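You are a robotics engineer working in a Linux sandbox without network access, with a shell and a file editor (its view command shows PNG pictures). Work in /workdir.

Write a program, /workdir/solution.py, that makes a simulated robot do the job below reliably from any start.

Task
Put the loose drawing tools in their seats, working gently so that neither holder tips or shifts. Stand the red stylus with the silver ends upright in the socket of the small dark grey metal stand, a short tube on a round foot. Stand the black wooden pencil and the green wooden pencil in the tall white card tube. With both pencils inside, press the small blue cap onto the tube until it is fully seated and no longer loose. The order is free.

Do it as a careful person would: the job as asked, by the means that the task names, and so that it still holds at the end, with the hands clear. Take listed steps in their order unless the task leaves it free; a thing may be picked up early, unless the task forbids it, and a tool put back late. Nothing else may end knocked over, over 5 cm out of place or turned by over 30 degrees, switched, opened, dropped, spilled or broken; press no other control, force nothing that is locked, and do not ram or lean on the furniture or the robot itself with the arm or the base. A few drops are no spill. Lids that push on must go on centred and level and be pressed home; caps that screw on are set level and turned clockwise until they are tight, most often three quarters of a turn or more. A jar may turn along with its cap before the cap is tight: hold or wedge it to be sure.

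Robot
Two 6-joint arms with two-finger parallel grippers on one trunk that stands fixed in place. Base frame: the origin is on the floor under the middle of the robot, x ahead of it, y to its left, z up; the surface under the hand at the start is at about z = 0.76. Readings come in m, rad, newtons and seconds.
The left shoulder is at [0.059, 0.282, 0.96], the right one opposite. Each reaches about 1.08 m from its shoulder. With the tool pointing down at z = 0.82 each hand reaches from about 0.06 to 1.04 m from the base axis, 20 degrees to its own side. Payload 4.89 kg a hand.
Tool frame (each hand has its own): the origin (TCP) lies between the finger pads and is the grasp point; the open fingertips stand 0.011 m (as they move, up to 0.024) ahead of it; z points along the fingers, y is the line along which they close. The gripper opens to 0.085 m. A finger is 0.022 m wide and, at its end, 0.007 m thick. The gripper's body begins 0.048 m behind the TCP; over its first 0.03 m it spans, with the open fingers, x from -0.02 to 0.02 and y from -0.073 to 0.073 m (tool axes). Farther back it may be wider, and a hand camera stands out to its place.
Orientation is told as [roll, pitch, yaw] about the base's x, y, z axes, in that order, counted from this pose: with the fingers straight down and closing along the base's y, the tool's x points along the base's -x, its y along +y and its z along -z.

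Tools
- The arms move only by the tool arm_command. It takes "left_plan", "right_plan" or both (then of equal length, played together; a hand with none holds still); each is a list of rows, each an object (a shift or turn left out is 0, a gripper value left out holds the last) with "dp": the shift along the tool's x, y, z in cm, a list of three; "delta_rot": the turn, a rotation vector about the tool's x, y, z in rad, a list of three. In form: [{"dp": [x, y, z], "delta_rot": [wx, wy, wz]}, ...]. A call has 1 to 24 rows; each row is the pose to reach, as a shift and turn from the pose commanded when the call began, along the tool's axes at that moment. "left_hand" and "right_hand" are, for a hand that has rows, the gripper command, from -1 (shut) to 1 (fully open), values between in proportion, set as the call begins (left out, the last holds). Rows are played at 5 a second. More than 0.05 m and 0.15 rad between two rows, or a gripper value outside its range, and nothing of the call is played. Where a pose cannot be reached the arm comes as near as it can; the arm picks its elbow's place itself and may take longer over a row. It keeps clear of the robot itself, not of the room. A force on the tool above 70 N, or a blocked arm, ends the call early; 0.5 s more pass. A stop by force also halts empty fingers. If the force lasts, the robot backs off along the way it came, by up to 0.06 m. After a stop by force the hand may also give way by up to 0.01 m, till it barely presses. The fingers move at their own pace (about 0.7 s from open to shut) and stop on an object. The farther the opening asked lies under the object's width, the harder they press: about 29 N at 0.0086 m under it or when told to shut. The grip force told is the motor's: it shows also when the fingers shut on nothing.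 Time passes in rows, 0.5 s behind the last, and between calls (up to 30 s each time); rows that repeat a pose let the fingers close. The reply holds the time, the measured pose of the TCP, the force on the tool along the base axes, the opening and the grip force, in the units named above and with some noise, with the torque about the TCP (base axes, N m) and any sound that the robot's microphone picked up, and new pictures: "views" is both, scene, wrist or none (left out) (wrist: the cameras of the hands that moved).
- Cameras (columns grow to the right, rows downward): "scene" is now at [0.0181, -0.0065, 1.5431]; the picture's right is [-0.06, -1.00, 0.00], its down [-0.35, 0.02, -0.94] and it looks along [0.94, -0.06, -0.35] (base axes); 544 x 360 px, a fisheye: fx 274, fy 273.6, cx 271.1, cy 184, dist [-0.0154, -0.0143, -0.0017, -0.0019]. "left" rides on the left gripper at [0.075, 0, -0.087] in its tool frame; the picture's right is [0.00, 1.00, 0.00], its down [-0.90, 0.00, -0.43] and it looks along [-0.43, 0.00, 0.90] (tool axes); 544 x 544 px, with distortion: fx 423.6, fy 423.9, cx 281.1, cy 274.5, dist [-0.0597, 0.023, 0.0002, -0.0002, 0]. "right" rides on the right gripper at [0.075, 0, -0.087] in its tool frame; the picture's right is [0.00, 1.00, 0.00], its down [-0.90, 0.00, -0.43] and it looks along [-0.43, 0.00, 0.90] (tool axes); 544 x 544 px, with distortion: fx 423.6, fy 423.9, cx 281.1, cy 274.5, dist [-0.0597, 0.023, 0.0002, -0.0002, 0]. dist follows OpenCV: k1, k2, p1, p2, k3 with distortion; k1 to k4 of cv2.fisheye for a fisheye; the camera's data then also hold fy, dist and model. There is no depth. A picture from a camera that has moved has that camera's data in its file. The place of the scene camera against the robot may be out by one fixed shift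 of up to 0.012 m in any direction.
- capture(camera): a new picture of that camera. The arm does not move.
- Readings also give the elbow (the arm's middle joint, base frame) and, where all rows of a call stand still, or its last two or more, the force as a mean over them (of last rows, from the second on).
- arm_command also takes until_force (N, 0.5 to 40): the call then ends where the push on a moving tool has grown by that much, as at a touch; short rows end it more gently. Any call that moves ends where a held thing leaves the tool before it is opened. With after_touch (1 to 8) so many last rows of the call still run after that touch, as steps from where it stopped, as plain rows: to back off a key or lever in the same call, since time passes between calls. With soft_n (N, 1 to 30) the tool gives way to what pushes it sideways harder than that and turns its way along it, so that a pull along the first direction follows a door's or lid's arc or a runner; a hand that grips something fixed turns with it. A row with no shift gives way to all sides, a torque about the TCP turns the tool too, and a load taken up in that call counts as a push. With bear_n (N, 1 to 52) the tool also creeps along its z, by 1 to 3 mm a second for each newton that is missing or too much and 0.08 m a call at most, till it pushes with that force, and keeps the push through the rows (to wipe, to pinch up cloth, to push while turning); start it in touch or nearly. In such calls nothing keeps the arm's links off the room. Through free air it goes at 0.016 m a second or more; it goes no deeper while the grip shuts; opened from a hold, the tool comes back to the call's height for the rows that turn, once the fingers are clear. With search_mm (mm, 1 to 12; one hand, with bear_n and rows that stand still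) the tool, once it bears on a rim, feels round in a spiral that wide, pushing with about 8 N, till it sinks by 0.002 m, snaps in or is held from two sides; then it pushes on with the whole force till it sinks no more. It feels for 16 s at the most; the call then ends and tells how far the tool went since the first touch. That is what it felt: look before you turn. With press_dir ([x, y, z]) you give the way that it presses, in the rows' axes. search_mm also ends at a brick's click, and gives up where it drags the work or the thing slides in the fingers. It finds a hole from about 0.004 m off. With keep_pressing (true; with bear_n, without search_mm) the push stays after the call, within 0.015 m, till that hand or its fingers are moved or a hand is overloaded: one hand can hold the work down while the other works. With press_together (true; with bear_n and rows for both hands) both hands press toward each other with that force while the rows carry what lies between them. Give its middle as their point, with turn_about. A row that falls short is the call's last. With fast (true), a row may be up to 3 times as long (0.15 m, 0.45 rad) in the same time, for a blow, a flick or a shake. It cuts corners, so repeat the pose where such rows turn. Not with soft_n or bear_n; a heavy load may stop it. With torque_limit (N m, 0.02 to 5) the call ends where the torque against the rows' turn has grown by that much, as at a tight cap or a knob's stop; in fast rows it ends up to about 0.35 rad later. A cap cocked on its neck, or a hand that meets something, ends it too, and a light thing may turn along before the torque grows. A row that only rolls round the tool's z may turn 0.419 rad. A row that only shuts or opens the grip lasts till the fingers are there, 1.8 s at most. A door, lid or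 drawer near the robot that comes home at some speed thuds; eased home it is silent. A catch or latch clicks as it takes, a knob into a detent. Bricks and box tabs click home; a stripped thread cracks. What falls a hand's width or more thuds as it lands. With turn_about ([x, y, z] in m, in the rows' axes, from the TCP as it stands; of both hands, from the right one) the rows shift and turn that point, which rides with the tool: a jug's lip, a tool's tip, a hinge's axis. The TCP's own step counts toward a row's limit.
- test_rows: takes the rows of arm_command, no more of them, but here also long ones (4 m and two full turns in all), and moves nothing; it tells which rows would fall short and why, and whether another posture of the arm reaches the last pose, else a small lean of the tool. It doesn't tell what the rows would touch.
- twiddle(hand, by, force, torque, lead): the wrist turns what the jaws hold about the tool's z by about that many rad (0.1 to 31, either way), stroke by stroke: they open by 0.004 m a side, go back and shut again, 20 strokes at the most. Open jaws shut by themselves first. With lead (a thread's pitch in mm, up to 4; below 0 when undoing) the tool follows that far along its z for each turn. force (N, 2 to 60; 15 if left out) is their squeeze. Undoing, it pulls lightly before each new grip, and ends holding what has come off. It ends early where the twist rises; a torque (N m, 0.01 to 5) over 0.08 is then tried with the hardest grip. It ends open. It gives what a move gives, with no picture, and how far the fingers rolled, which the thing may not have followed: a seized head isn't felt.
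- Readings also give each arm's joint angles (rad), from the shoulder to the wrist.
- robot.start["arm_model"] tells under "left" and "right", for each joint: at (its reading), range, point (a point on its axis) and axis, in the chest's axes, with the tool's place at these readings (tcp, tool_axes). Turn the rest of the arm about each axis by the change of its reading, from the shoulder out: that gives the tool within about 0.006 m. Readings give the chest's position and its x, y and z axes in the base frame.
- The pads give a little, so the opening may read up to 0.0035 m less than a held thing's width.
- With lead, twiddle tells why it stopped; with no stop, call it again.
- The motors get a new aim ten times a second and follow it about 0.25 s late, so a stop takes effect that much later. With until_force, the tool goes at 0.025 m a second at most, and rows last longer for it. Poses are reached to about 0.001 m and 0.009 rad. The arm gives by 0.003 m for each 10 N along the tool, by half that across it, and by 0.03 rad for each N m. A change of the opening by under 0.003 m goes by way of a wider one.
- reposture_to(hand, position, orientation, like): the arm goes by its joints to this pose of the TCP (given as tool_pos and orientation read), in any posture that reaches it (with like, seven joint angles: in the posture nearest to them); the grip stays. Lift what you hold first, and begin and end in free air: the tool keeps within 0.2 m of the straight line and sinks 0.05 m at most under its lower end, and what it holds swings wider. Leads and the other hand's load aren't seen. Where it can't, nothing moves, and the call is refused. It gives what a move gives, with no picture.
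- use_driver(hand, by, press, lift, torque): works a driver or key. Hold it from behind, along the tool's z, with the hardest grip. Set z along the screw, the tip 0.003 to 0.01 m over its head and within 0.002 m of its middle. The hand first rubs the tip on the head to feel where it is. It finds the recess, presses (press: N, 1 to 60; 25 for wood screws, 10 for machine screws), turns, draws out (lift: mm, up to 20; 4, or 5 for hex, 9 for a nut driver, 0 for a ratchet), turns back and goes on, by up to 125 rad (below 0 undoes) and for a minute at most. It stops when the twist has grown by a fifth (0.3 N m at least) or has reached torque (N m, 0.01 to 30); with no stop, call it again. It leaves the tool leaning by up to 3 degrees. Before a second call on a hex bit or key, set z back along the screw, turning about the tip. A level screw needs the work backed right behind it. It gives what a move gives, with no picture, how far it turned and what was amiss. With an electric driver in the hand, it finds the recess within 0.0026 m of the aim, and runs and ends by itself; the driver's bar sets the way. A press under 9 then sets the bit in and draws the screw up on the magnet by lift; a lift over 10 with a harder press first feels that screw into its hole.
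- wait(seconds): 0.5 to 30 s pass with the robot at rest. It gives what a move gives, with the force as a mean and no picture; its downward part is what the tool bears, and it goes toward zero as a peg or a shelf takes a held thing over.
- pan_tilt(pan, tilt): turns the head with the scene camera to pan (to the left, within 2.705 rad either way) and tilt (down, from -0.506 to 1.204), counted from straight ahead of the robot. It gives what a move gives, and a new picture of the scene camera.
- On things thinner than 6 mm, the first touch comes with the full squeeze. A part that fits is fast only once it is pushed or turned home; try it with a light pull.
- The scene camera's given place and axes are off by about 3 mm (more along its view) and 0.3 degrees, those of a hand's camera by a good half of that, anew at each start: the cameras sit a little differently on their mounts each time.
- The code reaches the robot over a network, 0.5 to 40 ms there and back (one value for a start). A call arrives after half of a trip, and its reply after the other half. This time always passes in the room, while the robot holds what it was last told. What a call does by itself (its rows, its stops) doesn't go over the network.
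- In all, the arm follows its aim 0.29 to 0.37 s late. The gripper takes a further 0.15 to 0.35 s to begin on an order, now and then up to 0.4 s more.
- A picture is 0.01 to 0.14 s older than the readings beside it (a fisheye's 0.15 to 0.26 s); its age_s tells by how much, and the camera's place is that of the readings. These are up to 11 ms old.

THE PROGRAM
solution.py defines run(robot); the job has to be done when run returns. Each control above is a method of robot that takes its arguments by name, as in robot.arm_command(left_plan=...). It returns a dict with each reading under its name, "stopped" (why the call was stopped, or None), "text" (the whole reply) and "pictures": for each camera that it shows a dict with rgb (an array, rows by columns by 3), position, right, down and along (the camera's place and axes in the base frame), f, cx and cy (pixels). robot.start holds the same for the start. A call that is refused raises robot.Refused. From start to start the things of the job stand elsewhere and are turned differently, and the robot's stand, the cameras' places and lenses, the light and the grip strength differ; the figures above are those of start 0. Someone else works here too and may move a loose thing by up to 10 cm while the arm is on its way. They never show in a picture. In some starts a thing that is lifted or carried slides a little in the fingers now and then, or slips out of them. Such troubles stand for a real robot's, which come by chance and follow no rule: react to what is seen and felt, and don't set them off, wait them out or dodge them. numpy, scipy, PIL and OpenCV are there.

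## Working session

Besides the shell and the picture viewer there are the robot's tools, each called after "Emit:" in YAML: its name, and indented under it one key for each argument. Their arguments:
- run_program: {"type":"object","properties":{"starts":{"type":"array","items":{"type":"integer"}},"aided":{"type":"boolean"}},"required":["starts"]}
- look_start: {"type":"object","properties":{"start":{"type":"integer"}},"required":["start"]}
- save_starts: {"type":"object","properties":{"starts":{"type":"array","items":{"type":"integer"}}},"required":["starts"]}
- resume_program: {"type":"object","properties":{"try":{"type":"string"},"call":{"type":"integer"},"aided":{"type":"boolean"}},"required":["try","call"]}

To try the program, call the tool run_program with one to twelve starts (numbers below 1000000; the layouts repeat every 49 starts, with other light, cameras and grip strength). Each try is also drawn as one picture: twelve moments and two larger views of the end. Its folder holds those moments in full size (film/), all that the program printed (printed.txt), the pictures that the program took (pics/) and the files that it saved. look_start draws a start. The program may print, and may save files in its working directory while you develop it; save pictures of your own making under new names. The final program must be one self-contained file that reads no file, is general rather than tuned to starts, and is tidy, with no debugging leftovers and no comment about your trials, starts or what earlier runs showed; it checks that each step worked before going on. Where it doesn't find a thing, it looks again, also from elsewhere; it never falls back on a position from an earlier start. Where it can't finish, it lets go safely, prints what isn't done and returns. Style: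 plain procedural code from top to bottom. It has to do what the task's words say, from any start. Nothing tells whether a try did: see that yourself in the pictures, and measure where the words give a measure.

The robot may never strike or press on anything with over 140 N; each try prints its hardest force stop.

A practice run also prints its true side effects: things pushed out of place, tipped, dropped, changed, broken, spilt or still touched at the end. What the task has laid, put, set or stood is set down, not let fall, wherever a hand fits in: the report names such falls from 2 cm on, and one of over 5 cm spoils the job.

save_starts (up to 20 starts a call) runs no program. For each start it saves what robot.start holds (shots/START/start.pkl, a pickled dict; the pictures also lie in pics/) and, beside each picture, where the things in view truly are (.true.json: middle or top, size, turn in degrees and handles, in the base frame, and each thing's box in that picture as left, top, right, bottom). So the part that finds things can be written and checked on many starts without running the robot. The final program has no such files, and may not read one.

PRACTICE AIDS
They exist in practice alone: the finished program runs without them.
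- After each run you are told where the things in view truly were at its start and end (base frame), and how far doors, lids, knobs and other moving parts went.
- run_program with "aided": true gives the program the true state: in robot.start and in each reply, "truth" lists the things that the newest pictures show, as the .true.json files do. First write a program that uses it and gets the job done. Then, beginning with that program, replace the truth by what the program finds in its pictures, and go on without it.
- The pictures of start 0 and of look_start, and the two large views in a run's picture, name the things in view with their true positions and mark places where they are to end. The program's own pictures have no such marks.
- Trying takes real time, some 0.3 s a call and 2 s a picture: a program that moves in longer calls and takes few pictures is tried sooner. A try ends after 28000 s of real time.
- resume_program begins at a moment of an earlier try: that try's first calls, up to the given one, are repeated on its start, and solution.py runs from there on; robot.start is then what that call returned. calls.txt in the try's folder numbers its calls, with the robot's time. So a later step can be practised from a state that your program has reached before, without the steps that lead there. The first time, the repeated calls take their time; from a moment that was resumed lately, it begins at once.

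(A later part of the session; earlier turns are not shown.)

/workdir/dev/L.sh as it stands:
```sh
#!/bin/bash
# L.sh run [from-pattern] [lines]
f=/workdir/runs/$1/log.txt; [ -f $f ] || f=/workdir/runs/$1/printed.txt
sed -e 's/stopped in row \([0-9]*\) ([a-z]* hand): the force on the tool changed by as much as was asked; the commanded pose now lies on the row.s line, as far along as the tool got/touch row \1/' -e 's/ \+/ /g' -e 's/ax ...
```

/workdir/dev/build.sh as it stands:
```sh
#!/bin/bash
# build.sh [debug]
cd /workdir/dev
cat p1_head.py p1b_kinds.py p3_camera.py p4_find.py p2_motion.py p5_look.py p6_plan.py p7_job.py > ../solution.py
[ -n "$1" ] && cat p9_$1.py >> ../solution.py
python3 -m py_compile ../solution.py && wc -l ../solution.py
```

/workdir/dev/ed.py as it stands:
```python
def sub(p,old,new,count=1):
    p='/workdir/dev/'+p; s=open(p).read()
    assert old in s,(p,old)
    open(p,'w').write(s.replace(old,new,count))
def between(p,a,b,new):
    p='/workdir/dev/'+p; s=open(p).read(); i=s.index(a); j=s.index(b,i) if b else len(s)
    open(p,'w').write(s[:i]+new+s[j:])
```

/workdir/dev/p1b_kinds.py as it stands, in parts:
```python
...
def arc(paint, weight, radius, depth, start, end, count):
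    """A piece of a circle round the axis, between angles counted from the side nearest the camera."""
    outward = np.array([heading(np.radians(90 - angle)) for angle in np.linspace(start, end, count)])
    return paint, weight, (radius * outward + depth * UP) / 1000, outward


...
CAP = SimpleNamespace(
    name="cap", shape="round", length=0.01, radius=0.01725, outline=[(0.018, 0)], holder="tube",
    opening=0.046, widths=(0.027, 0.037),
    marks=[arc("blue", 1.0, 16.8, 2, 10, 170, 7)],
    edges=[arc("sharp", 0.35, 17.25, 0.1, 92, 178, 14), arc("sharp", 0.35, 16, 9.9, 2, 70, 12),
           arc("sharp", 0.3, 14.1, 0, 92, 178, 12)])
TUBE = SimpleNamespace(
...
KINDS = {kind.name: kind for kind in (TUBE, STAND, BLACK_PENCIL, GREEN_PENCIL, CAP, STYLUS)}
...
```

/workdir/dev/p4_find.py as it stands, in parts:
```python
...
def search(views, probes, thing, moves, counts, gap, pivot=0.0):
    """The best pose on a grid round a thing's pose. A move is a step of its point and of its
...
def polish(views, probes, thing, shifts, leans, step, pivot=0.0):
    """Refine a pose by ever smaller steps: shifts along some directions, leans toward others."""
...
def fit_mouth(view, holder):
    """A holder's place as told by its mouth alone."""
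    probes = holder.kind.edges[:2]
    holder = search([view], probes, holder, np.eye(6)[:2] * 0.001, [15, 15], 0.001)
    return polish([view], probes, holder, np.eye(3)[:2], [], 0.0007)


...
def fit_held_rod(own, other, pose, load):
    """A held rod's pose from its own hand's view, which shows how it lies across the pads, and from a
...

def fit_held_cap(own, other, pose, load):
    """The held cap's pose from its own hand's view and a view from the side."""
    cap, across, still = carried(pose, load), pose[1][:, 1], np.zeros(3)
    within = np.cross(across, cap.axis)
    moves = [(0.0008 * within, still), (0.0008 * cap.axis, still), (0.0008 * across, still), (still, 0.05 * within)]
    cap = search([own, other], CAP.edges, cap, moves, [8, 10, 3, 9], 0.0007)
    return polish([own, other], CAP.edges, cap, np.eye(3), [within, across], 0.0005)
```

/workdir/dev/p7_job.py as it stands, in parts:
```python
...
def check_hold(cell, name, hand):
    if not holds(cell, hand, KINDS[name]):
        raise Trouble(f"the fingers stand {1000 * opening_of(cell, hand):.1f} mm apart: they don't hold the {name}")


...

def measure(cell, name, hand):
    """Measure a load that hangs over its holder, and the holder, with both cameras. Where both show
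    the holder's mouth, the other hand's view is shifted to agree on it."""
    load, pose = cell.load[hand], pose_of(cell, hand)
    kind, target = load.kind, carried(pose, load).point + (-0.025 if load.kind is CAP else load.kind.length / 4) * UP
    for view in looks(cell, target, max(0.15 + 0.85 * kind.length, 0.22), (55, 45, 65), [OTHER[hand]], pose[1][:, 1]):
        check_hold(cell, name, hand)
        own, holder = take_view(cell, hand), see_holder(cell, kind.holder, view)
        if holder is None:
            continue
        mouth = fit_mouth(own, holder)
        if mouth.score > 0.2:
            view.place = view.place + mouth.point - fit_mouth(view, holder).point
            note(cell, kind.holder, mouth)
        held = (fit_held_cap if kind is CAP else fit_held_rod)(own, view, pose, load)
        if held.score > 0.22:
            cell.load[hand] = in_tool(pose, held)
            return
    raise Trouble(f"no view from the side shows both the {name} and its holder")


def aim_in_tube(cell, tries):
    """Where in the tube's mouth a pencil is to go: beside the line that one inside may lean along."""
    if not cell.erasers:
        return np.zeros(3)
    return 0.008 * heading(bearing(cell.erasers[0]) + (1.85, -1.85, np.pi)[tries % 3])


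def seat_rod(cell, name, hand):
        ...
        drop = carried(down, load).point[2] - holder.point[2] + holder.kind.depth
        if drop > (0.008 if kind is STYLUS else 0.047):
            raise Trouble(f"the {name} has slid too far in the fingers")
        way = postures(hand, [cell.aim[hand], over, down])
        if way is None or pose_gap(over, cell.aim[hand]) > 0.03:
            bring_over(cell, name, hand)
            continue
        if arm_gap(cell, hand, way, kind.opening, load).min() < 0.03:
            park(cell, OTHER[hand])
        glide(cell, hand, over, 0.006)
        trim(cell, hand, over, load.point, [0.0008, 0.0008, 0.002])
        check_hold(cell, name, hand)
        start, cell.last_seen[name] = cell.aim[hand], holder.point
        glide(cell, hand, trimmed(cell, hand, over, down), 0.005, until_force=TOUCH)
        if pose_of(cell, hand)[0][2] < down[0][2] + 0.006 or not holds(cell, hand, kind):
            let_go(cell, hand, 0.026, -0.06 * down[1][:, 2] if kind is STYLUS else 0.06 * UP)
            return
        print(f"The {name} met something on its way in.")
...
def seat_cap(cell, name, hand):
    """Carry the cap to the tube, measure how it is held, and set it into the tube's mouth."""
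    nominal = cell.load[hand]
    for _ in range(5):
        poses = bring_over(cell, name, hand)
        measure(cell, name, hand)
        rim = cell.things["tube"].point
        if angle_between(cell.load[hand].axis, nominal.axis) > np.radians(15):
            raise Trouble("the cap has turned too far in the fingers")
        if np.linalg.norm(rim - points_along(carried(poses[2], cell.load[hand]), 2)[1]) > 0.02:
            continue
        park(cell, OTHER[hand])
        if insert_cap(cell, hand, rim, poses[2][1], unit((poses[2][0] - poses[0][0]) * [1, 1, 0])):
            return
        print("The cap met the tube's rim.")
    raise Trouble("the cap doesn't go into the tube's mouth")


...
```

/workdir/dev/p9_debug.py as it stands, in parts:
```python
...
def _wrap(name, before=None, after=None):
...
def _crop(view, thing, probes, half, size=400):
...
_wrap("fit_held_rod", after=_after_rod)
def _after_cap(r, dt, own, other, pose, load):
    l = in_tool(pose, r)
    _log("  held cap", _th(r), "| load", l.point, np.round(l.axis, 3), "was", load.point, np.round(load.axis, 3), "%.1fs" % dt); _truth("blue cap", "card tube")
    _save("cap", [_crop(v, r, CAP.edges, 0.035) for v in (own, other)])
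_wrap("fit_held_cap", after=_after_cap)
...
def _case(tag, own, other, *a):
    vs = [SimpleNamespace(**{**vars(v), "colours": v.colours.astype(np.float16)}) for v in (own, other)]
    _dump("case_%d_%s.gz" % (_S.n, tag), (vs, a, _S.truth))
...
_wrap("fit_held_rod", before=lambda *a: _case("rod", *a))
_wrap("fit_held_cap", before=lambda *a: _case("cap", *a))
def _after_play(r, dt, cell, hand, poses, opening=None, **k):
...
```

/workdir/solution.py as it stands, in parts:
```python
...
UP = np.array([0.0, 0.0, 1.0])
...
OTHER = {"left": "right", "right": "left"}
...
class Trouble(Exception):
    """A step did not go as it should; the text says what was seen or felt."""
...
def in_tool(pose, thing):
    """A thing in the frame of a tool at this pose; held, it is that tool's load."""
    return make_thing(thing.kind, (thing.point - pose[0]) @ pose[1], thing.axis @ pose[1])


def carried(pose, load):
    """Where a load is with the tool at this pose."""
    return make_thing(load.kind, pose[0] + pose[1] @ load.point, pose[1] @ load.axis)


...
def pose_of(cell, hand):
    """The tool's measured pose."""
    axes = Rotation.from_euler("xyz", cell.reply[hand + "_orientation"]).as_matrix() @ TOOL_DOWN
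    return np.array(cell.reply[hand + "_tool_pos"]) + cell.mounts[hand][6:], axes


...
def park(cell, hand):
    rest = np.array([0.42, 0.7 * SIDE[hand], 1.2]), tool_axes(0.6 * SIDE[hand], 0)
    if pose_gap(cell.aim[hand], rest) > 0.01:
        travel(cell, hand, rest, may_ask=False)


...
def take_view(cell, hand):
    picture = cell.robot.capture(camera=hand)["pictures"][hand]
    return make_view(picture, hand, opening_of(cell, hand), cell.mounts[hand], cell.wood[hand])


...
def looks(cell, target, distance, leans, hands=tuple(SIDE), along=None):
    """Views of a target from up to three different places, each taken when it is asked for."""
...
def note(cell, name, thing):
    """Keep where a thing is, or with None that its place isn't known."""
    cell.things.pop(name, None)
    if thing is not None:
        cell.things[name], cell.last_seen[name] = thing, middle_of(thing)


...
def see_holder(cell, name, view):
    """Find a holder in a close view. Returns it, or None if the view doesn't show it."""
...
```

```bash
cd /workdir/dev && cat > /tmp/e.py <<'E'
from ed import *
sub('p1b_kinds.py','''edges=[arc("sharp", 0.35, 17.25, 0.1, 92, 178, 14), arc("sharp", 0.35, 16, 9.9, 2, 70, 12),
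           arc("sharp", 0.3, 14.1, 0, 92, 178, 12)])''','''edges=[arc("sharp", 0.35, 17.1, 0.1, 92, 178, 14), arc("sharp", 0.35, 15.8, 9.8, 2, 70, 12),
           arc("sharp", 0.3, 14, 0, 92, 178, 12)])''')
between('p4_find.py','def fit_held_cap',None,'''def fit_held_cap(view, pose, load):
    """The held cap's pose from its own hand's view."""
    cap, across, still = carried(pose, load), pose[1][:, 1], np.zeros(3)
    within = np.cross(across, cap.axis)
    moves = [(0.0008 * within, still), (0.0008 * cap.axis, still), (0.0008 * across, still), (still, 0.05 * within)]
    cap = search([view], CAP.edges, cap, moves, [8, 10, 3, 9], 0.0007)
    return polish([view], CAP.edges, cap, np.eye(3), [within, across], 0.0005)
''')
between('p7_job.py','def measure(','def aim_in_tube','''def measure_rod(cell, name, hand):
    """Measure a rod that hangs over its holder, and the holder, with both cameras. Where both show
    the holder's mouth, the other hand's view is shifted to agree on it."""
    kind, load, pose = KINDS[name], cell.load[hand], pose_of(cell, hand)
    target = carried(pose, load).point + kind.length / 4 * UP
    for view in looks(cell, target, 0.15 + 0.85 * kind.length, (55, 45, 65), [OTHER[hand]], pose[1][:, 1]):
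        check_hold(cell, name, hand)
        own, holder = take_view(cell, hand), see_holder(cell, kind.holder, view)
        if holder is None:
            continue
        mouth = fit_mouth(own, holder)
        if mouth.score > 0.2:
            view.place = view.place + mouth.point - fit_mouth(view, holder).point
            note(cell, kind.holder, mouth)
        rod = fit_held_rod(own, view, pose, load)
        if rod.score > 0.25:
            cell.load[hand] = in_tool(pose, rod)
            return
    raise Trouble(f"no view from the side shows both the {name} and its holder")


def measure_cap(cell, hand):
    """Measure the cap that hangs over the tube, and the tube's mouth, in the hand's own view. Where
    that doesn't show the mouth, the other hand looks for the tube."""
    view, pose, tube = take_view(cell, hand), pose_of(cell, hand), cell.things["tube"]
    cap, mouth = fit_held_cap(view, pose, cell.load[hand]), fit_mouth(view, tube)
    if cap.score < 0.22:
        raise Trouble("the cap doesn't show between the fingers")
    cell.load[hand] = in_tool(pose, cap)
    if mouth.score > 0.25:
        note(cell, "tube", mouth)
        return
    for side_view in looks(cell, tube.point - 0.03 * UP, 0.3, (55, 45, 65), [OTHER[hand]]):
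        if see_holder(cell, "tube", side_view) is not None:
            park(cell, OTHER[hand])
            return
    raise Trouble("no view shows the tube")


''')
sub('p7_job.py','''        measure(cell, name, hand)
        load, holder''','''        measure_rod(cell, name, hand)
        load, holder''')
sub('p7_job.py','''        measure(cell, name, hand)
        rim =''','''        measure_cap(cell, hand)
        rim =''')
sub('p7_job.py','''        park(cell, OTHER[hand])
        if insert_cap''','''        if insert_cap''')
sub('p9_debug.py','def _after_cap(r, dt, own, other, pose, load):','def _after_cap(r, dt, own, pose, load):')
sub('p9_debug.py','[_crop(v, r, CAP.edges, 0.035) for v in (own, other)]','[_crop(own, r, CAP.edges, 0.05)]')
sub('p9_debug.py','_wrap("fit_held_cap", before=lambda *a: _case("cap", *a))','_wrap("fit_held_cap", before=lambda v, *a: _case("cap", v, v, *a))')
E
PYTHONPATH=. python3 /tmp/e.py; ./build.sh debug; python3 -m pyflakes ../solution.py 2>&1 | head; sed -i "s/\['030_start9',.*\]:/['030_start9','030_start13','030_start17']:/" /tmp/t1.py; python3 /tmp/t1.py
```

```text
1644 ../solution.py
python3.13: No module named pyflakes
030_start9 tube 0.69 [0. 0.] | stand 0.71 [ 0. -0.] | black 0.72 0.0 | green 0.80 0.0 | cap 0.68 0.0 | stylu 0.83 0.0 | falsecap 0.17
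030_start13 tube 0.62 [-0. -0.] | stand 0.62 [-0. -0.] | black 0.84 1.0 | green 0.71 3.0 | cap 0.70 0.0 | stylu 0.82 0.0 | falsecap 0.16
030_start17 tube 0.68 [0. 0.] | stand 0.67 [0. 0.] | black 0.74 0.0 | green 0.82 0.0 | cap 0.72 0.0 | stylu 0.85 0.0 | falsecap 0.25
```

Emit:
run_program:
  starts: [12,18]
  aided: true

```text
start 12: the program ran to its end; ended at 350 s after 143 calls; force stops 0; side effects: none; picture: runs/032_start12/film.png
truly, at the start (base frame, m): stylus middle [0.626, -0.106, 0.765], turned 47.0 degrees; stylus stand top [0.905, -0.026, 0.768], turned 20.0 degrees; drawing pencil middle [0.655, 0.128, 0.764], turned -98.0 degrees; pencil tube top [0.869, -0.224, 0.764], turned 134.0 degrees; drawing pencil middle [0.707, 0.439, 0.764], turned 166.0 degrees; card tube middle [0.869, -0.224, 0.86], turned 134.0 degrees; blue cap middle [0.62, -0.3, 0.765], turned -90.0 degrees
truly, at the end (base frame, m): stylus middle [0.907, -0.028, 0.829], turned -85.0 degrees; stylus stand top [0.905, -0.026, 0.768], turned 20.0 degrees; pencil tube top [0.869, -0.224, 0.764], turned 136.0 degrees; card tube middle [0.869, -0.224, 0.86], turned 136.0 degrees
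truly, parts that move: trackpad slides from 0 (shut) to 1 (open) mm: -0 at the start, -0 to -0 on the way, -0 at the end; left arrow key slides from 0 (shut) to 1 (open) mm: -0 at the start, -0 to -0 on the way, -0 at the end; down arrow key slides from 0 (shut) to 1 (open) mm: -0 at the start, -0 to -0 on the way, -0 at the end; right arrow key slides from 0 (shut) to 1 (open) mm: -0 at the start, -0 to -0 on the way, -0 at the end; right ctrl key slides from 0 (shut) to 1 (open) mm: -0 at the start, -0 to -0 on the way, -0 at the end; menu key slides from 0 (shut) to 1 (open) mm: -0 at the start, -0 to -0 on the way, -0 at the end; up arrow key slides from 0 (shut) to 1 (open) mm: -0 at the start, -0 to -0 on the way, -0 at the end; right alt key slides from 0 (shut) to 1 (open) mm: -0 at the start, -0 to -0 on the way, -0 at the end
All four things are seated.

start 18: the program ran to its end; ended at 388 s after 155 calls; force stops 0; side effects: none; picture: runs/032_start18/film.png
truly, at the start (base frame, m): stylus middle [0.65, 0.065, 0.765], turned 103.0 degrees; stylus stand top [0.864, 0.105, 0.768], turned 23.0 degrees; drawing pencil middle [0.835, 0.371, 0.764], turned 83.0 degrees; pencil tube top [0.833, -0.135, 0.764], turned 170.0 degrees; drawing pencil middle [0.685, 0.365, 0.764], turned 58.0 degrees; card tube middle [0.833, -0.135, 0.86], turned 170.0 degrees; blue cap middle [0.67, -0.25, 0.765], turned -90.0 degrees
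truly, at the end (base frame, m): stylus middle [0.86, 0.103, 0.829], turned -125.0 degrees; stylus stand top [0.864, 0.105, 0.768], turned 23.0 degrees; pencil tube top [0.833, -0.135, 0.764], turned 170.0 degrees; card tube middle [0.833, -0.135, 0.86], turned 170.0 degrees
truly, parts that move: left ctrl key slides from 0 (shut) to 1 (open) mm: -0 at the start, -0 to -0 on the way, -0 at the end; trackpad slides from 0 (shut) to 1 (open) mm: -0 at the start, -0 to -0 on the way, -0 at the end; left arrow key slides from 0 (shut) to 1 (open) mm: -0 at the start, -0 to -0 on the way, -0 at the end; right alt key slides from 0 (shut) to 1 (open) mm: -0 at the start, -0 to -0 on the way, -0 at the end; menu key slides from 0 (shut) to 1 (open) mm: -0 at the start, -0 to -0 on the way, -0 at the end; right ctrl key slides from 0 (shut) to 1 (open) mm: -0 at the start, -0 to -0 on the way, -0 at the end; down arrow key slides from 0 (shut) to 1 (open) mm: -0 at the start, -0 to -0 on the way, -0 at the end; space bar slides from 0 (shut) to 1 (open) mm: -0 at the start, -0 to -0 on the way, -0 at the end
Trouble: the left arm was stopped on its way (stopped in row 8 (left hand): the held thing left the tool).
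All four things are seated.
```

```bash
cd /workdir/dev && ./L.sh 032_start12 "PICK cap" 26 | cut -c1-190; ./L.sh 032_start18 "PICK cap" 26 | cut -c1-190; grep Trouble -B3 -A8 ../runs/032_start18/log.txt | cut -c1-170 | sed 's/  */ /g'
```

```text
[75 t=206] PICK cap right [ 0.6203 -0.3002 0.7861] z [ 0. 0. -1.] cost 0.75
[78 t=214] find cap pt [ 0.621 -0.2993 0.77 ] sc 0.80 mid [ 0.621 -0.2993 0.765 ] 0.2s
 truth blue cap [0.62, -0.3, 0.765] yaw -90.0 tilt 0 [0.76, 0.77]
[81 t=218] stop: touch row 16 | heard: None right [0.6216, -0.3008, 0.7816] F [0.1, -0.3, 0.1] w 0.0464
[81 t=222] touch right z shift 0.0014 -> -0.0002 eye 0.0008
[85 t=229] picked w=0.0342 pt [ 0.0007 -0. 0.0165] ax [ 0.002 0. -1. ] sc 1.00
[86 t=234] over [ 0.8768 -0.2468 1.0365] z [-0. 0. -1.] w 0.0338
[87 t=234] held cap pt [ 0.8766 -0.2437 1.0192] ax [-0.009 0.002 1. ] sc 0.47 | load [0.001 0.0009 0.0152] [ 0.008 -0.017 -1. ] was [ 0.0007 -0. 0.0165] [ 0.002 0. -1. ] 2.0s
 truth card tube [0.869, -0.224, 0.86] yaw 134.0 tilt 0 [0.76, 0.96]
 truth blue cap [0.876, -0.244, 1.014] yaw 174.0 tilt 2 [1.009, 1.02]
[87 t=234] mouth right pt [ 0.8697 -0.223 0.96 ] sc 0.47
[92 t=247] let go at [ 0.8692 -0.224 0.9848] F [-0.4, -0.2, 1.8] w 0.0338
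[97 t=256] CHECK cap_is_on cap True pt [ 0.8704 -0.2224 0.96 ] sc 1.00
 truth card tube [0.869, -0.224, 0.86] yaw 134.0 tilt 0 [0.76, 0.96]
 truth blue cap [0.869, -0.224, 0.965] yaw 174.0 tilt 3 [0.959, 0.971]
[104 t=265] stop: touch row 18 | heard: None right [0.8711, -0.2262, 0.9897] F [-0.4, -1.0, 1.9] w 0.0
[114 t=278] stop: None | heard: snap right [0.8718, -0.2264, 0.9841] F [-0.9, 0.7, 10.2] w 0.0
[116 t=284] pressed (0, 0) 17 True
[118 t=287] CHECK cap_is_on cap True pt [ 0.8698 -0.2237 0.96 ] sc 1.00
 truth card tube [0.869, -0.224, 0.86] yaw 136.0 tilt 0 [0.76, 0.96]
 truth blue cap [0.869, -0.224, 0.957] yaw 172.0 tilt 0 [0.952, 0.962]
[118 t=287] PICK stylus left [ 0.6392 -0.0939 0.7856] z [-0.49 -0.51 -0.71] cost 1.82
[121 t=295] find stylus pt [ 0.5873 -0.1493 0.7645] ax [-0.682 -0.732 0. ] sc 0.86 mid [ 0.6286 -0.1051 0.7645] 0.3s
 truth stylus [0.626, -0.106, 0.765] yaw 47.0 tilt 3 [0.76, 0.77]
[123 t=298] stop: touch row 18 | heard: None left [0.6376, -0.0939, 0.7844] F [0.2, 0.4, 0.4] w 0.0286
[123 t=302] touch left z shift -0.0006 -> -0.0001 eye 0.0004
[92 t=243] PICK cap right [ 0.6699 -0.25 0.7861] z [ 0. 0. -1.] cost 0.47
[95 t=252] find cap pt [ 0.6706 -0.2497 0.77 ] sc 0.75 mid [ 0.6706 -0.2497 0.765 ] 0.2s
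 truth blue cap [0.67, -0.25, 0.765] yaw -90.0 tilt 0 [0.76, 0.77]
[98 t=256] stop: touch row 18 | heard: None right [0.6719, -0.2501, 0.7815] F [0.1, 0.0, 1.8] w 0.0465
[98 t=260] touch right z shift -0.0004 -> -0.0002 eye -0.0013
[104 t=270] picked w=0.0346 pt [-0.0004 -0. 0.0165] ax [ 0.002 0. -1. ] sc 1.00
[105 t=275] over [ 0.8392 -0.1583 1.0365] z [-0. 0. -1.] w 0.0346
[106 t=275] held cap pt [ 0.8402 -0.157 1.0189] ax [0. 0.033 0.999] sc 0.44 | load [-0.0006 0.0015 0.018 ] [ 0.043 0.005 -0.999] was [-0.0004 -0. 0.0165] [ 0.002 0. -1. ] 2.4s
 truth card tube [0.833, -0.135, 0.86] yaw 170.0 tilt 0 [0.76, 0.96]
 truth blue cap [0.839, -0.157, 1.015] yaw -165.0 tilt 1 [1.01, 1.021]
[106 t=275] mouth right pt [ 0.8336 -0.1349 0.96 ] sc 0.38
[110 t=288] let go at [ 0.8323 -0.1354 0.9842] F [0.2, -0.8, 0.6] w 0.0346
[115 t=297] CHECK cap_is_on cap True pt [ 0.8335 -0.1358 0.96 ] sc 1.00
 truth card tube [0.833, -0.135, 0.86] yaw 170.0 tilt 0 [0.76, 0.96]
 truth blue cap [0.833, -0.135, 0.963] yaw -165.0 tilt 3 [0.957, 0.968]
[120 t=305] stop: touch row 21 | heard: None right [0.8354, -0.1382, 0.9857] F [-0.7, 0.7, 1.3] w 0.0
[127 t=316] stop: None | heard: snap right [0.8345, -0.1387, 0.984] F [-0.4, 0.2, 12.3] w 0.0
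[129 t=322] pressed (0, 0) 17 True
[131 t=326] CHECK cap_is_on cap True pt [ 0.8337 -0.1354 0.96 ] sc 1.00
 truth card tube [0.833, -0.135, 0.86] yaw 170.0 tilt 0 [0.76, 0.96]
 truth blue cap [0.833, -0.135, 0.957] yaw -164.0 tilt 0 [0.952, 0.962]
[131 t=326] PICK stylus right [0.649 0.0804 0.7856] z [ 0.16 -0.69 -0.71] cost 1.82
[134 t=334] find stylus pt [0.6659 0.0084 0.7645] ax [ 0.226 -0.974 0. ] sc 0.82 mid [0.6522 0.0674 0.7645] 0.4s
 truth stylus [0.65, 0.065, 0.765] yaw 103.0 tilt 3 [0.76, 0.77]
[137 t=338] stop: touch row 15 | heard: None right [0.6507, 0.0811, 0.7845] F [-0.2, -0.6, 0.6] w 0.0282
[137 t=342] touch right z shift -0.0002 -> -0.0001 eye -0.0013
[34 t=95] touch left z shift 0.0014 -> -0.0004 eye -0.0009
[37 t=101] picked w=0.0077 pt [ 0.1668 -0. 0.0199] ax [ 1. -0. 0.] sc 1.00
[38 t=101] stop: stopped in row 8 (left hand): the held thing left the tool; the commanded pose is now the measured one | heard: None left [0.8458, 0.2342, 0.9763] F [
Trouble: the left arm was stopped on its way (stopped in row 8 (left hand): the held thing left the tool).
[38 t=104] SEEK black pencil [0.8466 0.3121 0.9462]
[40 t=106] find black pencil pt [0.8361 0.455 0.764 ] ax [0.146 0.989 0. ] sc 0.74 mid [0.8235 0.3699 0.764 ] 0.6s
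 truth drawing pencil [0.823, 0.369, 0.764] yaw 82.0 tilt 18 [0.759, 0.769]
 truth drawing pencil [0.685, 0.365, 0.764] yaw 58.0 tilt 0 [0.76, 0.768]
[40 t=106] PICK black pencil left [0.8118 0.2898 0.7849] z [ 0. 0. -1.] cost 1.43
[42 t=110] find black pencil pt [0.8354 0.4552 0.764 ] ax [0.14 0.99 0. ] sc 0.65 mid [0.8234 0.37 0.764 ] 0.3s
 truth drawing pencil [0.823, 0.369, 0.764] yaw 82.0 tilt 18 [0.759, 0.769]
 truth drawing pencil [0.685, 0.365, 0.764] yaw 58.0 tilt 0 [0.76, 0.768]
```

Emit:
run_program:
  starts: [19,20,21,22,23,24,25,26,27,28,29,17]
  aided: true

```text
start 19: the program ran to its end; ended at 423 s after 169 calls; force stops 0; side effects: none; picture: runs/033_start19/film.png
truly, at the start (base frame, m): stylus middle [0.649, 0.135, 0.765], turned 25.0 degrees; stylus stand top [0.815, 0.019, 0.768], turned -106.0 degrees; drawing pencil middle [0.748, 0.451, 0.764], turned -142.0 degrees; pencil tube top [0.879, -0.186, 0.764], turned 140.0 degrees; drawing pencil middle [0.593, 0.249, 0.764], turned -157.0 degrees; card tube middle [0.879, -0.186, 0.86], turned 140.0 degrees; blue cap middle [0.62, -0.25, 0.765], turned -90.0 degrees
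truly, at the end (base frame, m): stylus middle [0.82, 0.021, 0.829], turned 6.0 degrees; stylus stand top [0.815, 0.019, 0.768], turned -106.0 degrees; pencil tube top [0.879, -0.186, 0.764], turned 140.0 degrees; card tube middle [0.879, -0.186, 0.86], turned 140.0 degrees
truly, parts that move: trackpad slides from 0 (shut) to 1 (open) mm: -0 at the start, -0 to -0 on the way, -0 at the end; left arrow key slides from 0 (shut) to 1 (open) mm: -0 at the start, -0 to -0 on the way, -0 at the end; down arrow key slides from 0 (shut) to 1 (open) mm: -0 at the start, -0 to -0 on the way, -0 at the end; right arrow key slides from 0 (shut) to 1 (open) mm: -0 at the start, -0 to -0 on the way, -0 at the end; right ctrl key slides from 0 (shut) to 1 (open) mm: -0 at the start, -0 to -0 on the way, -0 at the end; menu key slides from 0 (shut) to 1 (open) mm: -0 at the start, -0 to -0 on the way, -0 at the end; right shift key slides from 0 (shut) to 1 (open) mm: -0 at the start, -0 to -0 on the way, -0 at the end; enter key slides from 0 (shut) to 1 (open) mm: -0 at the start, -0 to -0 on the way, -0 at the end
Trouble: the fingers stand 0.0 mm apart: they don't hold the black pencil.
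All four things are seated.

start 20: the program ran to its end; ended at 393 s after 157 calls; force stops 0; side effects: none; picture: runs/033_start20/film.png
truly, at the start (base frame, m): stylus middle [0.812, 0.208, 0.765], turned -4.0 degrees; stylus stand top [1.021, 0.251, 0.768], turned 79.0 degrees; drawing pencil middle [0.684, 0.42, 0.764], turned -53.0 degrees; pencil tube top [0.745, -0.402, 0.764], turned 10.0 degrees; drawing pencil middle [0.63, 0.215, 0.764], turned -111.0 degrees; card tube middle [0.745, -0.402, 0.86], turned 10.0 degrees; blue cap middle [0.62, -0.2, 0.765], turned -90.0 degrees
truly, at the end (base frame, m): stylus middle [1.022, 0.249, 0.829], turned -104.0 degrees; stylus stand top [1.021, 0.251, 0.768], turned 79.0 degrees; pencil tube top [0.745, -0.402, 0.764], turned 11.0 degrees; card tube middle [0.745, -0.402, 0.86], turned 11.0 degrees
truly, parts that move: trackpad slides from 0 (shut) to 1 (open) mm: -0 at the start, -0 to -0 on the way, -0 at the end; laptop lid turns from 0 (shut) to 105 (open) degrees: 95.7 at the start, 95.7 to 95.7 on the way, 95.7 at the end; left ctrl key slides from 0 (shut) to 1 (open) mm: -0 at the start, -0 to -0 on the way, -0 at the end; left shift key slides from 0 (shut) to 1 (open) mm: -0 at the start, -0 to -0 on the way, -0 at the end; fn key slides from 0 (shut) to 1 (open) mm: -0 at the start, -0 to -0 on the way, -0 at the end; caps lock key slides from 0 (shut) to 1 (open) mm: -0 at the start, -0 to -0 on the way, -0 at the end; left alt key slides from 0 (shut) to 1 (open) mm: -0 at the start, -0 to -0 on the way, -0 at the end; tab key slides from 0 (shut) to 1 (open) mm: -0 at the start, -0 to -0 on the way, -0 at the end
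All four things are seated.

start 21: the program ran to its end; ended at 480 s after 194 calls; force stops 0; side effects: none; picture: runs/033_start21/film.png
truly, at the start (base frame, m): stylus middle [0.641, 0.076, 0.765], turned 27.0 degrees; stylus stand top [0.875, -0.113, 0.768], turned 30.0 degrees; drawing pencil middle [0.639, 0.396, 0.764], turned -12.0 degrees; pencil tube top [0.797, -0.42, 0.764], turned -34.0 degrees; drawing pencil middle [0.975, 0.228, 0.764], turned 164.0 degrees; card tube middle [0.797, -0.42, 0.86], turned -34.0 degrees; blue cap middle [0.62, -0.3, 0.765], turned -90.0 degrees; computer mouse middle [0.875, -0.46, 0.779], turned 6.0 degrees
truly, at the end (base frame, m): stylus middle [0.879, -0.11, 0.829], turned 41.0 degrees; stylus stand top [0.875, -0.113, 0.768], turned 30.0 degrees; pencil tube top [0.797, -0.42, 0.764], turned -35.0 degrees; card tube middle [0.797, -0.42, 0.86], turned -35.0 degrees
truly, parts that move: trackpad slides from 0 (shut) to 1 (open) mm: -0 at the start, -0 to -0 on the way, -0 at the end; left ctrl key slides from 0 (shut) to 1 (open) mm: -0 at the start, -0 to -0 on the way, -0 at the end; left shift key slides from 0 (shut) to 1 (open) mm: -0 at the start, -0 to -0 on the way, -0 at the end; fn key slides from 0 (shut) to 1 (open) mm: -0 at the start, -0 to -0 on the way, -0 at the end; left alt key slides from 0 (shut) to 1 (open) mm: -0 at the start, -0 to -0 on the way, -0 at the end; letter z key slides from 0 (shut) to 1 (open) mm: -0 at the start, -0 to -0 on the way, -0 at the end; letter x key slides from 0 (shut) to 1 (open) mm: -0 at the start, -0 to -0 on the way, -0 at the end; space bar slides from 0 (shut) to 1 (open) mm: -0 at the start, -0 to -0 on the way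, -0 at the end
Trouble: the fingers stand 0.1 mm apart: they don't hold the black pencil.
All four things are seated.

start 22: the program ran to its end; ended at 393 s after 152 calls; force stops 0; side effects: none; picture: runs/033_start22/film.png
truly, at the start (base frame, m): stylus middle [0.727, -0.205, 0.765], turned -114.0 degrees; stylus stand top [0.956, -0.003, 0.768], turned 1.0 degrees; drawing pencil middle [0.584, 0.046, 0.764], turned 57.0 degrees; pencil tube top [0.597, -0.42, 0.764], turned 45.0 degrees; drawing pencil middle [0.851, 0.005, 0.764], turned 67.0 degrees; card tube middle [0.597, -0.42, 0.86], turned 45.0 degrees; blue cap middle [0.62, -0.3, 0.765], turned -90.0 degrees
truly, at the end (base frame, m): stylus middle [0.961, -0.001, 0.829], turned 6.0 degrees; stylus stand top [0.956, -0.003, 0.768], turned 1.0 degrees; pencil tube top [0.597, -0.42, 0.764], turned 45.0 degrees; card tube middle [0.597, -0.42, 0.86], turned 45.0 degrees; blue cap middle [0.597, -0.42, 0.957], turned -105.0 degrees
truly, parts that move: trackpad slides from 0 (shut) to 1 (open) mm: -0 at the start, -0 to -0 on the way, -0 at the end; laptop lid turns from 0 (shut) to 105 (open) degrees: 95.7 at the start, 95.7 to 95.7 on the way, 95.7 at the end; accent key slides from 0 (shut) to 1 (open) mm: -0 at the start, -0 to -0 on the way, -0 at the end; left ctrl key slides from 0 (shut) to 1 (open) mm: -0 at the start, -0 to -0 on the way, -0 at the end; fn key slides from 0 (shut) to 1 (open) mm: -0 at the start, -0 to -0 on the way, -0 at the end; left alt key slides from 0 (shut) to 1 (open) mm: -0 at the start, -0 to -0 on the way, -0 at the end; left shift key slides from 0 (shut) to 1 (open) mm: -0 at the start, -0 to -0 on the way, -0 at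 the end; letter z key slides from 0 (shut) to 1 (open) mm: -0 at the start, -0 to -0 on the way, -0 at the end
All four things are seated.

start 23: the program ran to its end; ended at 437 s after 183 calls; force stops 0; side effects: none; picture: runs/033_start23/film.png
truly, at the start (base frame, m): stylus middle [0.724, 0.008, 0.765], turned -47.0 degrees; stylus stand top [0.643, 0.185, 0.768], turned 124.0 degrees; drawing pencil middle [0.789, 0.315, 0.764], turned 95.0 degrees; pencil tube top [0.768, -0.323, 0.764], turned 135.0 degrees; drawing pencil middle [0.941, 0.14, 0.764], turned 46.0 degrees; card tube middle [0.768, -0.323, 0.86], turned 135.0 degrees; blue cap middle [0.62, -0.25, 0.765], turned -90.0 degrees; stylus stand middle [0.643, 0.185, 0.785], turned 124.0 degrees
truly, at the end (base frame, m): stylus middle [0.645, 0.188, 0.829], turned 31.0 degrees; stylus stand top [0.643, 0.185, 0.768], turned 124.0 degrees; pencil tube top [0.769, -0.323, 0.764], turned 133.0 degrees; card tube middle [0.769, -0.323, 0.86], turned 133.0 degrees
truly, parts that move: trackpad slides from 0 (shut) to 1 (open) mm: -0 at the start, -0 to -0 on the way, -0 at the end; space bar slides from 0 (shut) to 1 (open) mm: -0 at the start, -0 to -0 on the way, -0 at the end; laptop lid turns from 0 (shut) to 105 (open) degrees: 95.7 at the start, 95.7 to 95.7 on the way, 95.7 at the end
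All four things are seated.

start 24: the program ran to its end; ended at 532 s after 211 calls; force stops 0; side effects: none; picture: runs/033_start24/film.png
truly, at the start (base frame, m): stylus middle [0.582, -0.009, 0.765], turned -82.0 degrees; stylus stand top [0.962, -0.003, 0.768], turned -153.0 degrees; drawing pencil middle [0.777, 0.506, 0.764], turned -20.0 degrees; pencil tube top [0.798, -0.144, 0.764], turned 115.0 degrees; drawing pencil middle [0.901, 0.211, 0.764], turned -160.0 degrees; card tube middle [0.798, -0.144, 0.86], turned 115.0 degrees; blue cap middle [0.62, -0.2, 0.765], turned -90.0 degrees; computer mouse middle [0.875, -0.36, 0.779], turned 6.0 degrees
truly, at the end (base frame, m): stylus middle [0.964, -0.002, 0.829], turned -11.0 degrees; stylus stand top [0.962, -0.003, 0.768], turned -153.0 degrees; pencil tube top [0.798, -0.145, 0.764], turned 113.0 degrees; card tube middle [0.798, -0.145, 0.86], turned 113.0 degrees
truly, parts that move: trackpad slides from 0 (shut) to 1 (open) mm: -0 at the start, -0 to -0 on the way, -0 at the end; left arrow key slides from 0 (shut) to 1 (open) mm: -0 at the start, -0 to -0 on the way, -0 at the end; down arrow key slides from 0 (shut) to 1 (open) mm: -0 at the start, -0 to -0 on the way, -0 at the end; right arrow key slides from 0 (shut) to 1 (open) mm: -0 at the start, -0 to -0 on the way, -0 at the end; right ctrl key slides from 0 (shut) to 1 (open) mm: -0 at the start, -0 to -0 on the way, -0 at the end; menu key slides from 0 (shut) to 1 (open) mm: -0 at the start, -0 to -0 on the way, -0 at the end; laptop lid turns from 0 (shut) to 105 (open) degrees: 95.7 at the start, 95.7 to 95.7 on the way, 95.7 at the end; up arrow key slides from 0 (shut) to 1 (open) mm: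 -0 at the start, -0 to -0 on the way, -0 at the end
Trouble: the fingers stand 0.0 mm apart: they don't hold the black pencil.
Trouble: the left arm was stopped on its way (stopped in row 13 (left hand): the held thing left the tool).
All four things are seated.

start 25: the program ran to its end; ended at 420 s after 166 calls; force stops 0; side effects: none; picture: runs/033_start25/film.png
truly, at the start (base frame, m): stylus middle [0.51, -0.026, 0.765], turned 126.0 degrees; stylus stand top [0.722, -0.045, 0.768], turned 100.0 degrees; drawing pencil middle [0.545, 0.305, 0.764], turned -152.0 degrees; pencil tube top [0.64, -0.291, 0.764], turned 94.0 degrees; drawing pencil middle [0.771, 0.328, 0.764], turned -126.0 degrees; card tube middle [0.64, -0.291, 0.86], turned 94.0 degrees; blue cap middle [0.57, -0.3, 0.765], turned -90.0 degrees; stylus stand middle [0.722, -0.045, 0.785], turned 100.0 degrees
truly, at the end (base frame, m): stylus middle [0.723, -0.043, 0.829], turned 18.0 degrees; stylus stand top [0.722, -0.045, 0.768], turned 100.0 degrees; pencil tube top [0.639, -0.291, 0.764], turned 96.0 degrees; card tube middle [0.639, -0.291, 0.86], turned 96.0 degrees
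truly, parts that move: trackpad slides from 0 (shut) to 1 (open) mm: -0 at the start, -0 to -0 on the way, -0 at the end; space bar slides from 0 (shut) to 1 (open) mm: -0 at the start, -0 to -0 on the way, -0 at the end; left ctrl key slides from 0 (shut) to 1 (open) mm: -0 at the start, -0 to -0 on the way, -0 at the end; fn key slides from 0 (shut) to 1 (open) mm: -0 at the start, -0 to -0 on the way, -0 at the end; left alt key slides from 0 (shut) to 1 (open) mm: -0 at the start, -0 to -0 on the way, -0 at the end; left shift key slides from 0 (shut) to 1 (open) mm: -0 at the start, -0 to -0 on the way, -0 at the end; right alt key slides from 0 (shut) to 1 (open) mm: -0 at the start, -0 to -0 on the way, -0 at the end; menu key slides from 0 (shut) to 1 (open) mm: -0 at the start, -0 to -0 on the way, -0 at the end
All four things are seated.

start 26: the program ran to its end; ended at 409 s after 161 calls; force stops 0; side effects: none; picture: runs/033_start26/film.png
truly, at the start (base frame, m): stylus middle [0.974, -0.092, 0.765], turned -130.0 degrees; stylus stand top [0.896, 0.23, 0.768], turned 128.0 degrees; drawing pencil middle [0.691, 0.221, 0.764], turned 138.0 degrees; pencil tube top [0.734, -0.197, 0.764], turned 13.0 degrees; drawing pencil middle [0.72, 0.41, 0.764], turned -106.0 degrees; card tube middle [0.734, -0.197, 0.86], turned 13.0 degrees; blue cap middle [0.67, -0.3, 0.765], turned -90.0 degrees
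truly, at the end (base frame, m): stylus middle [0.898, 0.226, 0.829], turned -40.0 degrees; stylus stand top [0.896, 0.23, 0.768], turned 128.0 degrees; pencil tube top [0.734, -0.197, 0.764], turned 13.0 degrees; card tube middle [0.734, -0.197, 0.86], turned 13.0 degrees
truly, parts that move: trackpad slides from 0 (shut) to 1 (open) mm: -0 at the start, -0 to -0 on the way, -0 at the end; laptop lid turns from 0 (shut) to 105 (open) degrees: 95.7 at the start, 95.7 to 95.7 on the way, 95.7 at the end; space bar slides from 0 (shut) to 1 (open) mm: -0 at the start, -0 to -0 on the way, -0 at the end; left alt key slides from 0 (shut) to 1 (open) mm: -0 at the start, -0 to -0 on the way, -0 at the end; letter v key slides from 0 (shut) to 1 (open) mm: -0 at the start, -0 to -0 on the way, -0 at the end; letter c key slides from 0 (shut) to 1 (open) mm: -0 at the start, -0 to -0 on the way, -0 at the end; letter b key slides from 0 (shut) to 1 (open) mm: -0 at the start, -0 to -0 on the way, -0 at the end; letter n key slides from 0 (shut) to 1 (open) mm: -0 at the start, -0 to -0 on the way, -0 at the end
All four things are seated.

start 27: the program ran to its end; ended at 426 s after 167 calls; force stops 0; side effects: none; picture: runs/033_start27/film.png
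truly, at the start (base frame, m): stylus middle [0.854, -0.146, 0.765], turned 146.0 degrees; stylus stand top [0.959, -0.011, 0.768], turned -106.0 degrees; drawing pencil middle [0.759, 0.491, 0.764], turned -98.0 degrees; pencil tube top [0.763, -0.169, 0.764], turned -180.0 degrees; drawing pencil middle [0.672, 0.118, 0.764], turned -48.0 degrees; card tube middle [0.763, -0.169, 0.86], turned -180.0 degrees; blue cap middle [0.67, -0.25, 0.765], turned -90.0 degrees
truly, at the end (base frame, m): stylus middle [0.963, -0.01, 0.829], turned -30.0 degrees; stylus stand top [0.958, -0.01, 0.768], turned -105.0 degrees; pencil tube top [0.763, -0.169, 0.764], turned -179.0 degrees; card tube middle [0.763, -0.169, 0.86], turned -179.0 degrees
truly, parts that move: trackpad slides from 0 (shut) to 1 (open) mm: -0 at the start, -0 to -0 on the way, -0 at the end; laptop lid turns from 0 (shut) to 105 (open) degrees: 95.7 at the start, 95.7 to 95.7 on the way, 95.7 at the end; left alt key slides from 0 (shut) to 1 (open) mm: -0 at the start, -0 to -0 on the way, -0 at the end; fn key slides from 0 (shut) to 1 (open) mm: -0 at the start, -0 to -0 on the way, -0 at the end; space bar slides from 0 (shut) to 1 (open) mm: -0 at the start, -0 to -0 on the way, -0 at the end; letter z key slides from 0 (shut) to 1 (open) mm: -0 at the start, -0 to -0 on the way, -0 at the end; letter x key slides from 0 (shut) to 1 (open) mm: -0 at the start, -0 to -0 on the way, -0 at the end; letter c key slides from 0 (shut) to 1 (open) mm: -0 at the start, -0 to -0 on the way, -0 at the end
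The stylus met something on its way in.
All four things are seated.

start 28: the program ran to its end; ended at 501 s after 189 calls; force stops 0; side effects: none; picture: runs/033_start28/film.png
truly, at the start (base frame, m): stylus middle [0.559, 0.063, 0.765], turned 108.0 degrees; stylus stand top [0.855, 0.178, 0.768], turned -49.0 degrees; drawing pencil middle [0.543, 0.31, 0.764], turned -75.0 degrees; pencil tube top [0.848, -0.294, 0.764], turned -102.0 degrees; drawing pencil middle [0.731, 0.08, 0.764], turned -90.0 degrees; card tube middle [0.848, -0.294, 0.86], turned -102.0 degrees; blue cap middle [0.62, -0.25, 0.765], turned -90.0 degrees; computer mouse middle [0.875, -0.41, 0.779], turned 6.0 degrees
truly, at the end (base frame, m): stylus middle [0.854, 0.181, 0.829], turned 54.0 degrees; stylus stand top [0.855, 0.178, 0.768], turned -49.0 degrees; pencil tube top [0.847, -0.294, 0.764], turned -102.0 degrees; card tube middle [0.847, -0.294, 0.86], turned -102.0 degrees
truly, parts that move: right arrow key slides from 0 (shut) to 1 (open) mm: -0 at the start, -0 to -0 on the way, -0 at the end; trackpad slides from 0 (shut) to 1 (open) mm: -0 at the start, -0 to -0 on the way, -0 at the end; down arrow key slides from 0 (shut) to 1 (open) mm: -0 at the start, -0 to -0 on the way, -0 at the end; left arrow key slides from 0 (shut) to 1 (open) mm: -0 at the start, -0 to -0 on the way, -0 at the end; up arrow key slides from 0 (shut) to 1 (open) mm: -0 at the start, -0 to -0 on the way, -0 at the end; right ctrl key slides from 0 (shut) to 1 (open) mm: -0 at the start, -0 to -0 on the way, -0 at the end; menu key slides from 0 (shut) to 1 (open) mm: -0 at the start, -0 to -0 on the way, -0 at the end; left ctrl key slides from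 0 (shut) to 1 (open) mm: -0 at the start, -0 to -0 on the way, -0 at the end
Trouble: the right arm was stopped on its way (stopped in row 17 (right hand): the held thing left the tool).
Trouble: no hand can take the green pencil from where it lies.
Trouble: the right arm was stopped on its way (stopped in row 9 (right hand): the held thing left the tool).
All four things are seated.

start 29: the program ran to its end; ended at 360 s after 138 calls; force stops 0; side effects: none; picture: runs/033_start29/film.png
truly, at the start (base frame, m): stylus middle [0.615, -0.109, 0.765], turned 131.0 degrees; stylus stand top [0.783, -0.116, 0.768], turned -43.0 degrees; drawing pencil middle [0.697, 0.076, 0.764], turned -61.0 degrees; pencil tube top [0.734, -0.379, 0.764], turned -115.0 degrees; drawing pencil middle [0.59, 0.289, 0.764], turned -158.0 degrees; card tube middle [0.734, -0.379, 0.86], turned -115.0 degrees
truly, at the end (base frame, m): stylus middle [0.779, -0.116, 0.829], turned -137.0 degrees; stylus stand top [0.783, -0.116, 0.768], turned -43.0 degrees; pencil tube top [0.734, -0.379, 0.764], turned -114.0 degrees; card tube middle [0.734, -0.379, 0.86], turned -114.0 degrees
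truly, parts that move: trackpad slides from 0 (shut) to 1 (open) mm: -0 at the start, -0 to -0 on the way, -0 at the end; right arrow key slides from 0 (shut) to 1 (open) mm: -0 at the start, -0 to -0 on the way, -0 at the end; space bar slides from 0 (shut) to 1 (open) mm: -0 at the start, -0 to -0 on the way, -0 at the end; left alt key slides from 0 (shut) to 1 (open) mm: -0 at the start, -0 to -0 on the way, -0 at the end; letter b key slides from 0 (shut) to 1 (open) mm: -0 at the start, -0 to -0 on the way, -0 at the end; left arrow key slides from 0 (shut) to 1 (open) mm: -0 at the start, -0 to -0 on the way, -0 at the end; menu key slides from 0 (shut) to 1 (open) mm: -0 at the start, -0 to -0 on the way, -0 at the end; right alt key slides from 0 (shut) to 1 (open) mm: -0 at the start, -0 to -0 on the way, -0 at the end
All four things are seated.

start 17: the program ran to its end; ended at 566 s after 232 calls; force stops 0; side effects: none; picture: runs/033_start17/film.png
truly, at the start (base frame, m): stylus middle [0.88, -0.149, 0.765], turned -117.0 degrees; stylus stand top [0.62, 0.03, 0.768], turned -50.0 degrees; drawing pencil middle [0.623, 0.252, 0.764], turned 85.0 degrees; pencil tube top [0.819, -0.332, 0.764], turned -148.0 degrees; drawing pencil middle [1.005, 0.188, 0.764], turned -64.0 degrees; card tube middle [0.819, -0.332, 0.86], turned -148.0 degrees; blue cap middle [0.62, -0.3, 0.765], turned -90.0 degrees; stylus stand middle [0.62, 0.03, 0.785], turned -50.0 degrees
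truly, at the end (base frame, m): stylus middle [0.62, 0.028, 0.829], turned -49.0 degrees; stylus stand top [0.62, 0.03, 0.768], turned -50.0 degrees; pencil tube top [0.818, -0.332, 0.764], turned -147.0 degrees; card tube middle [0.818, -0.332, 0.86], turned -147.0 degrees
truly, parts that move: right arrow key slides from 0 (shut) to 1 (open) mm: -0 at the start, -0 to -0 on the way, -0 at the end; trackpad slides from 0 (shut) to 1 (open) mm: -0 at the start, -0 to -0 on the way, -0 at the end; down arrow key slides from 0 (shut) to 1 (open) mm: -0 at the start, -0 to -0 on the way, -0 at the end; up arrow key slides from 0 (shut) to 1 (open) mm: -0 at the start, -0 to -0 on the way, -0 at the end; right shift key slides from 0 (shut) to 1 (open) mm: -0 at the start, -0 to -0 on the way, -0 at the end; laptop lid turns from 0 (shut) to 105 (open) degrees: 95.7 at the start, 95.7 to 95.7 on the way, 95.7 at the end; left ctrl key slides from 0 (shut) to 1 (open) mm: -0 at the start, -0 to -0 on the way, -0 at the end; left shift key slides from 0 (shut) to 1 (open) mm: -0 at the start, -0 to -0 on the way, -0 at the end
Trouble: the fingers stand 0.1 mm apart: they don't hold the black pencil.
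Trouble: the fingers stand 0.0 mm apart: they don't hold the green pencil.
Trouble: the left arm was stopped on its way (stopped in row 15 (left hand): the held thing left the tool).
Trouble: the fingers stand 13.7 mm apart: they don't hold the stylus.
Trouble: the fingers stand 12.5 mm apart: they don't hold the stylus.
Trouble: the fingers stand 12.7 mm apart: they don't hold the stylus.
All four things are seated.
```

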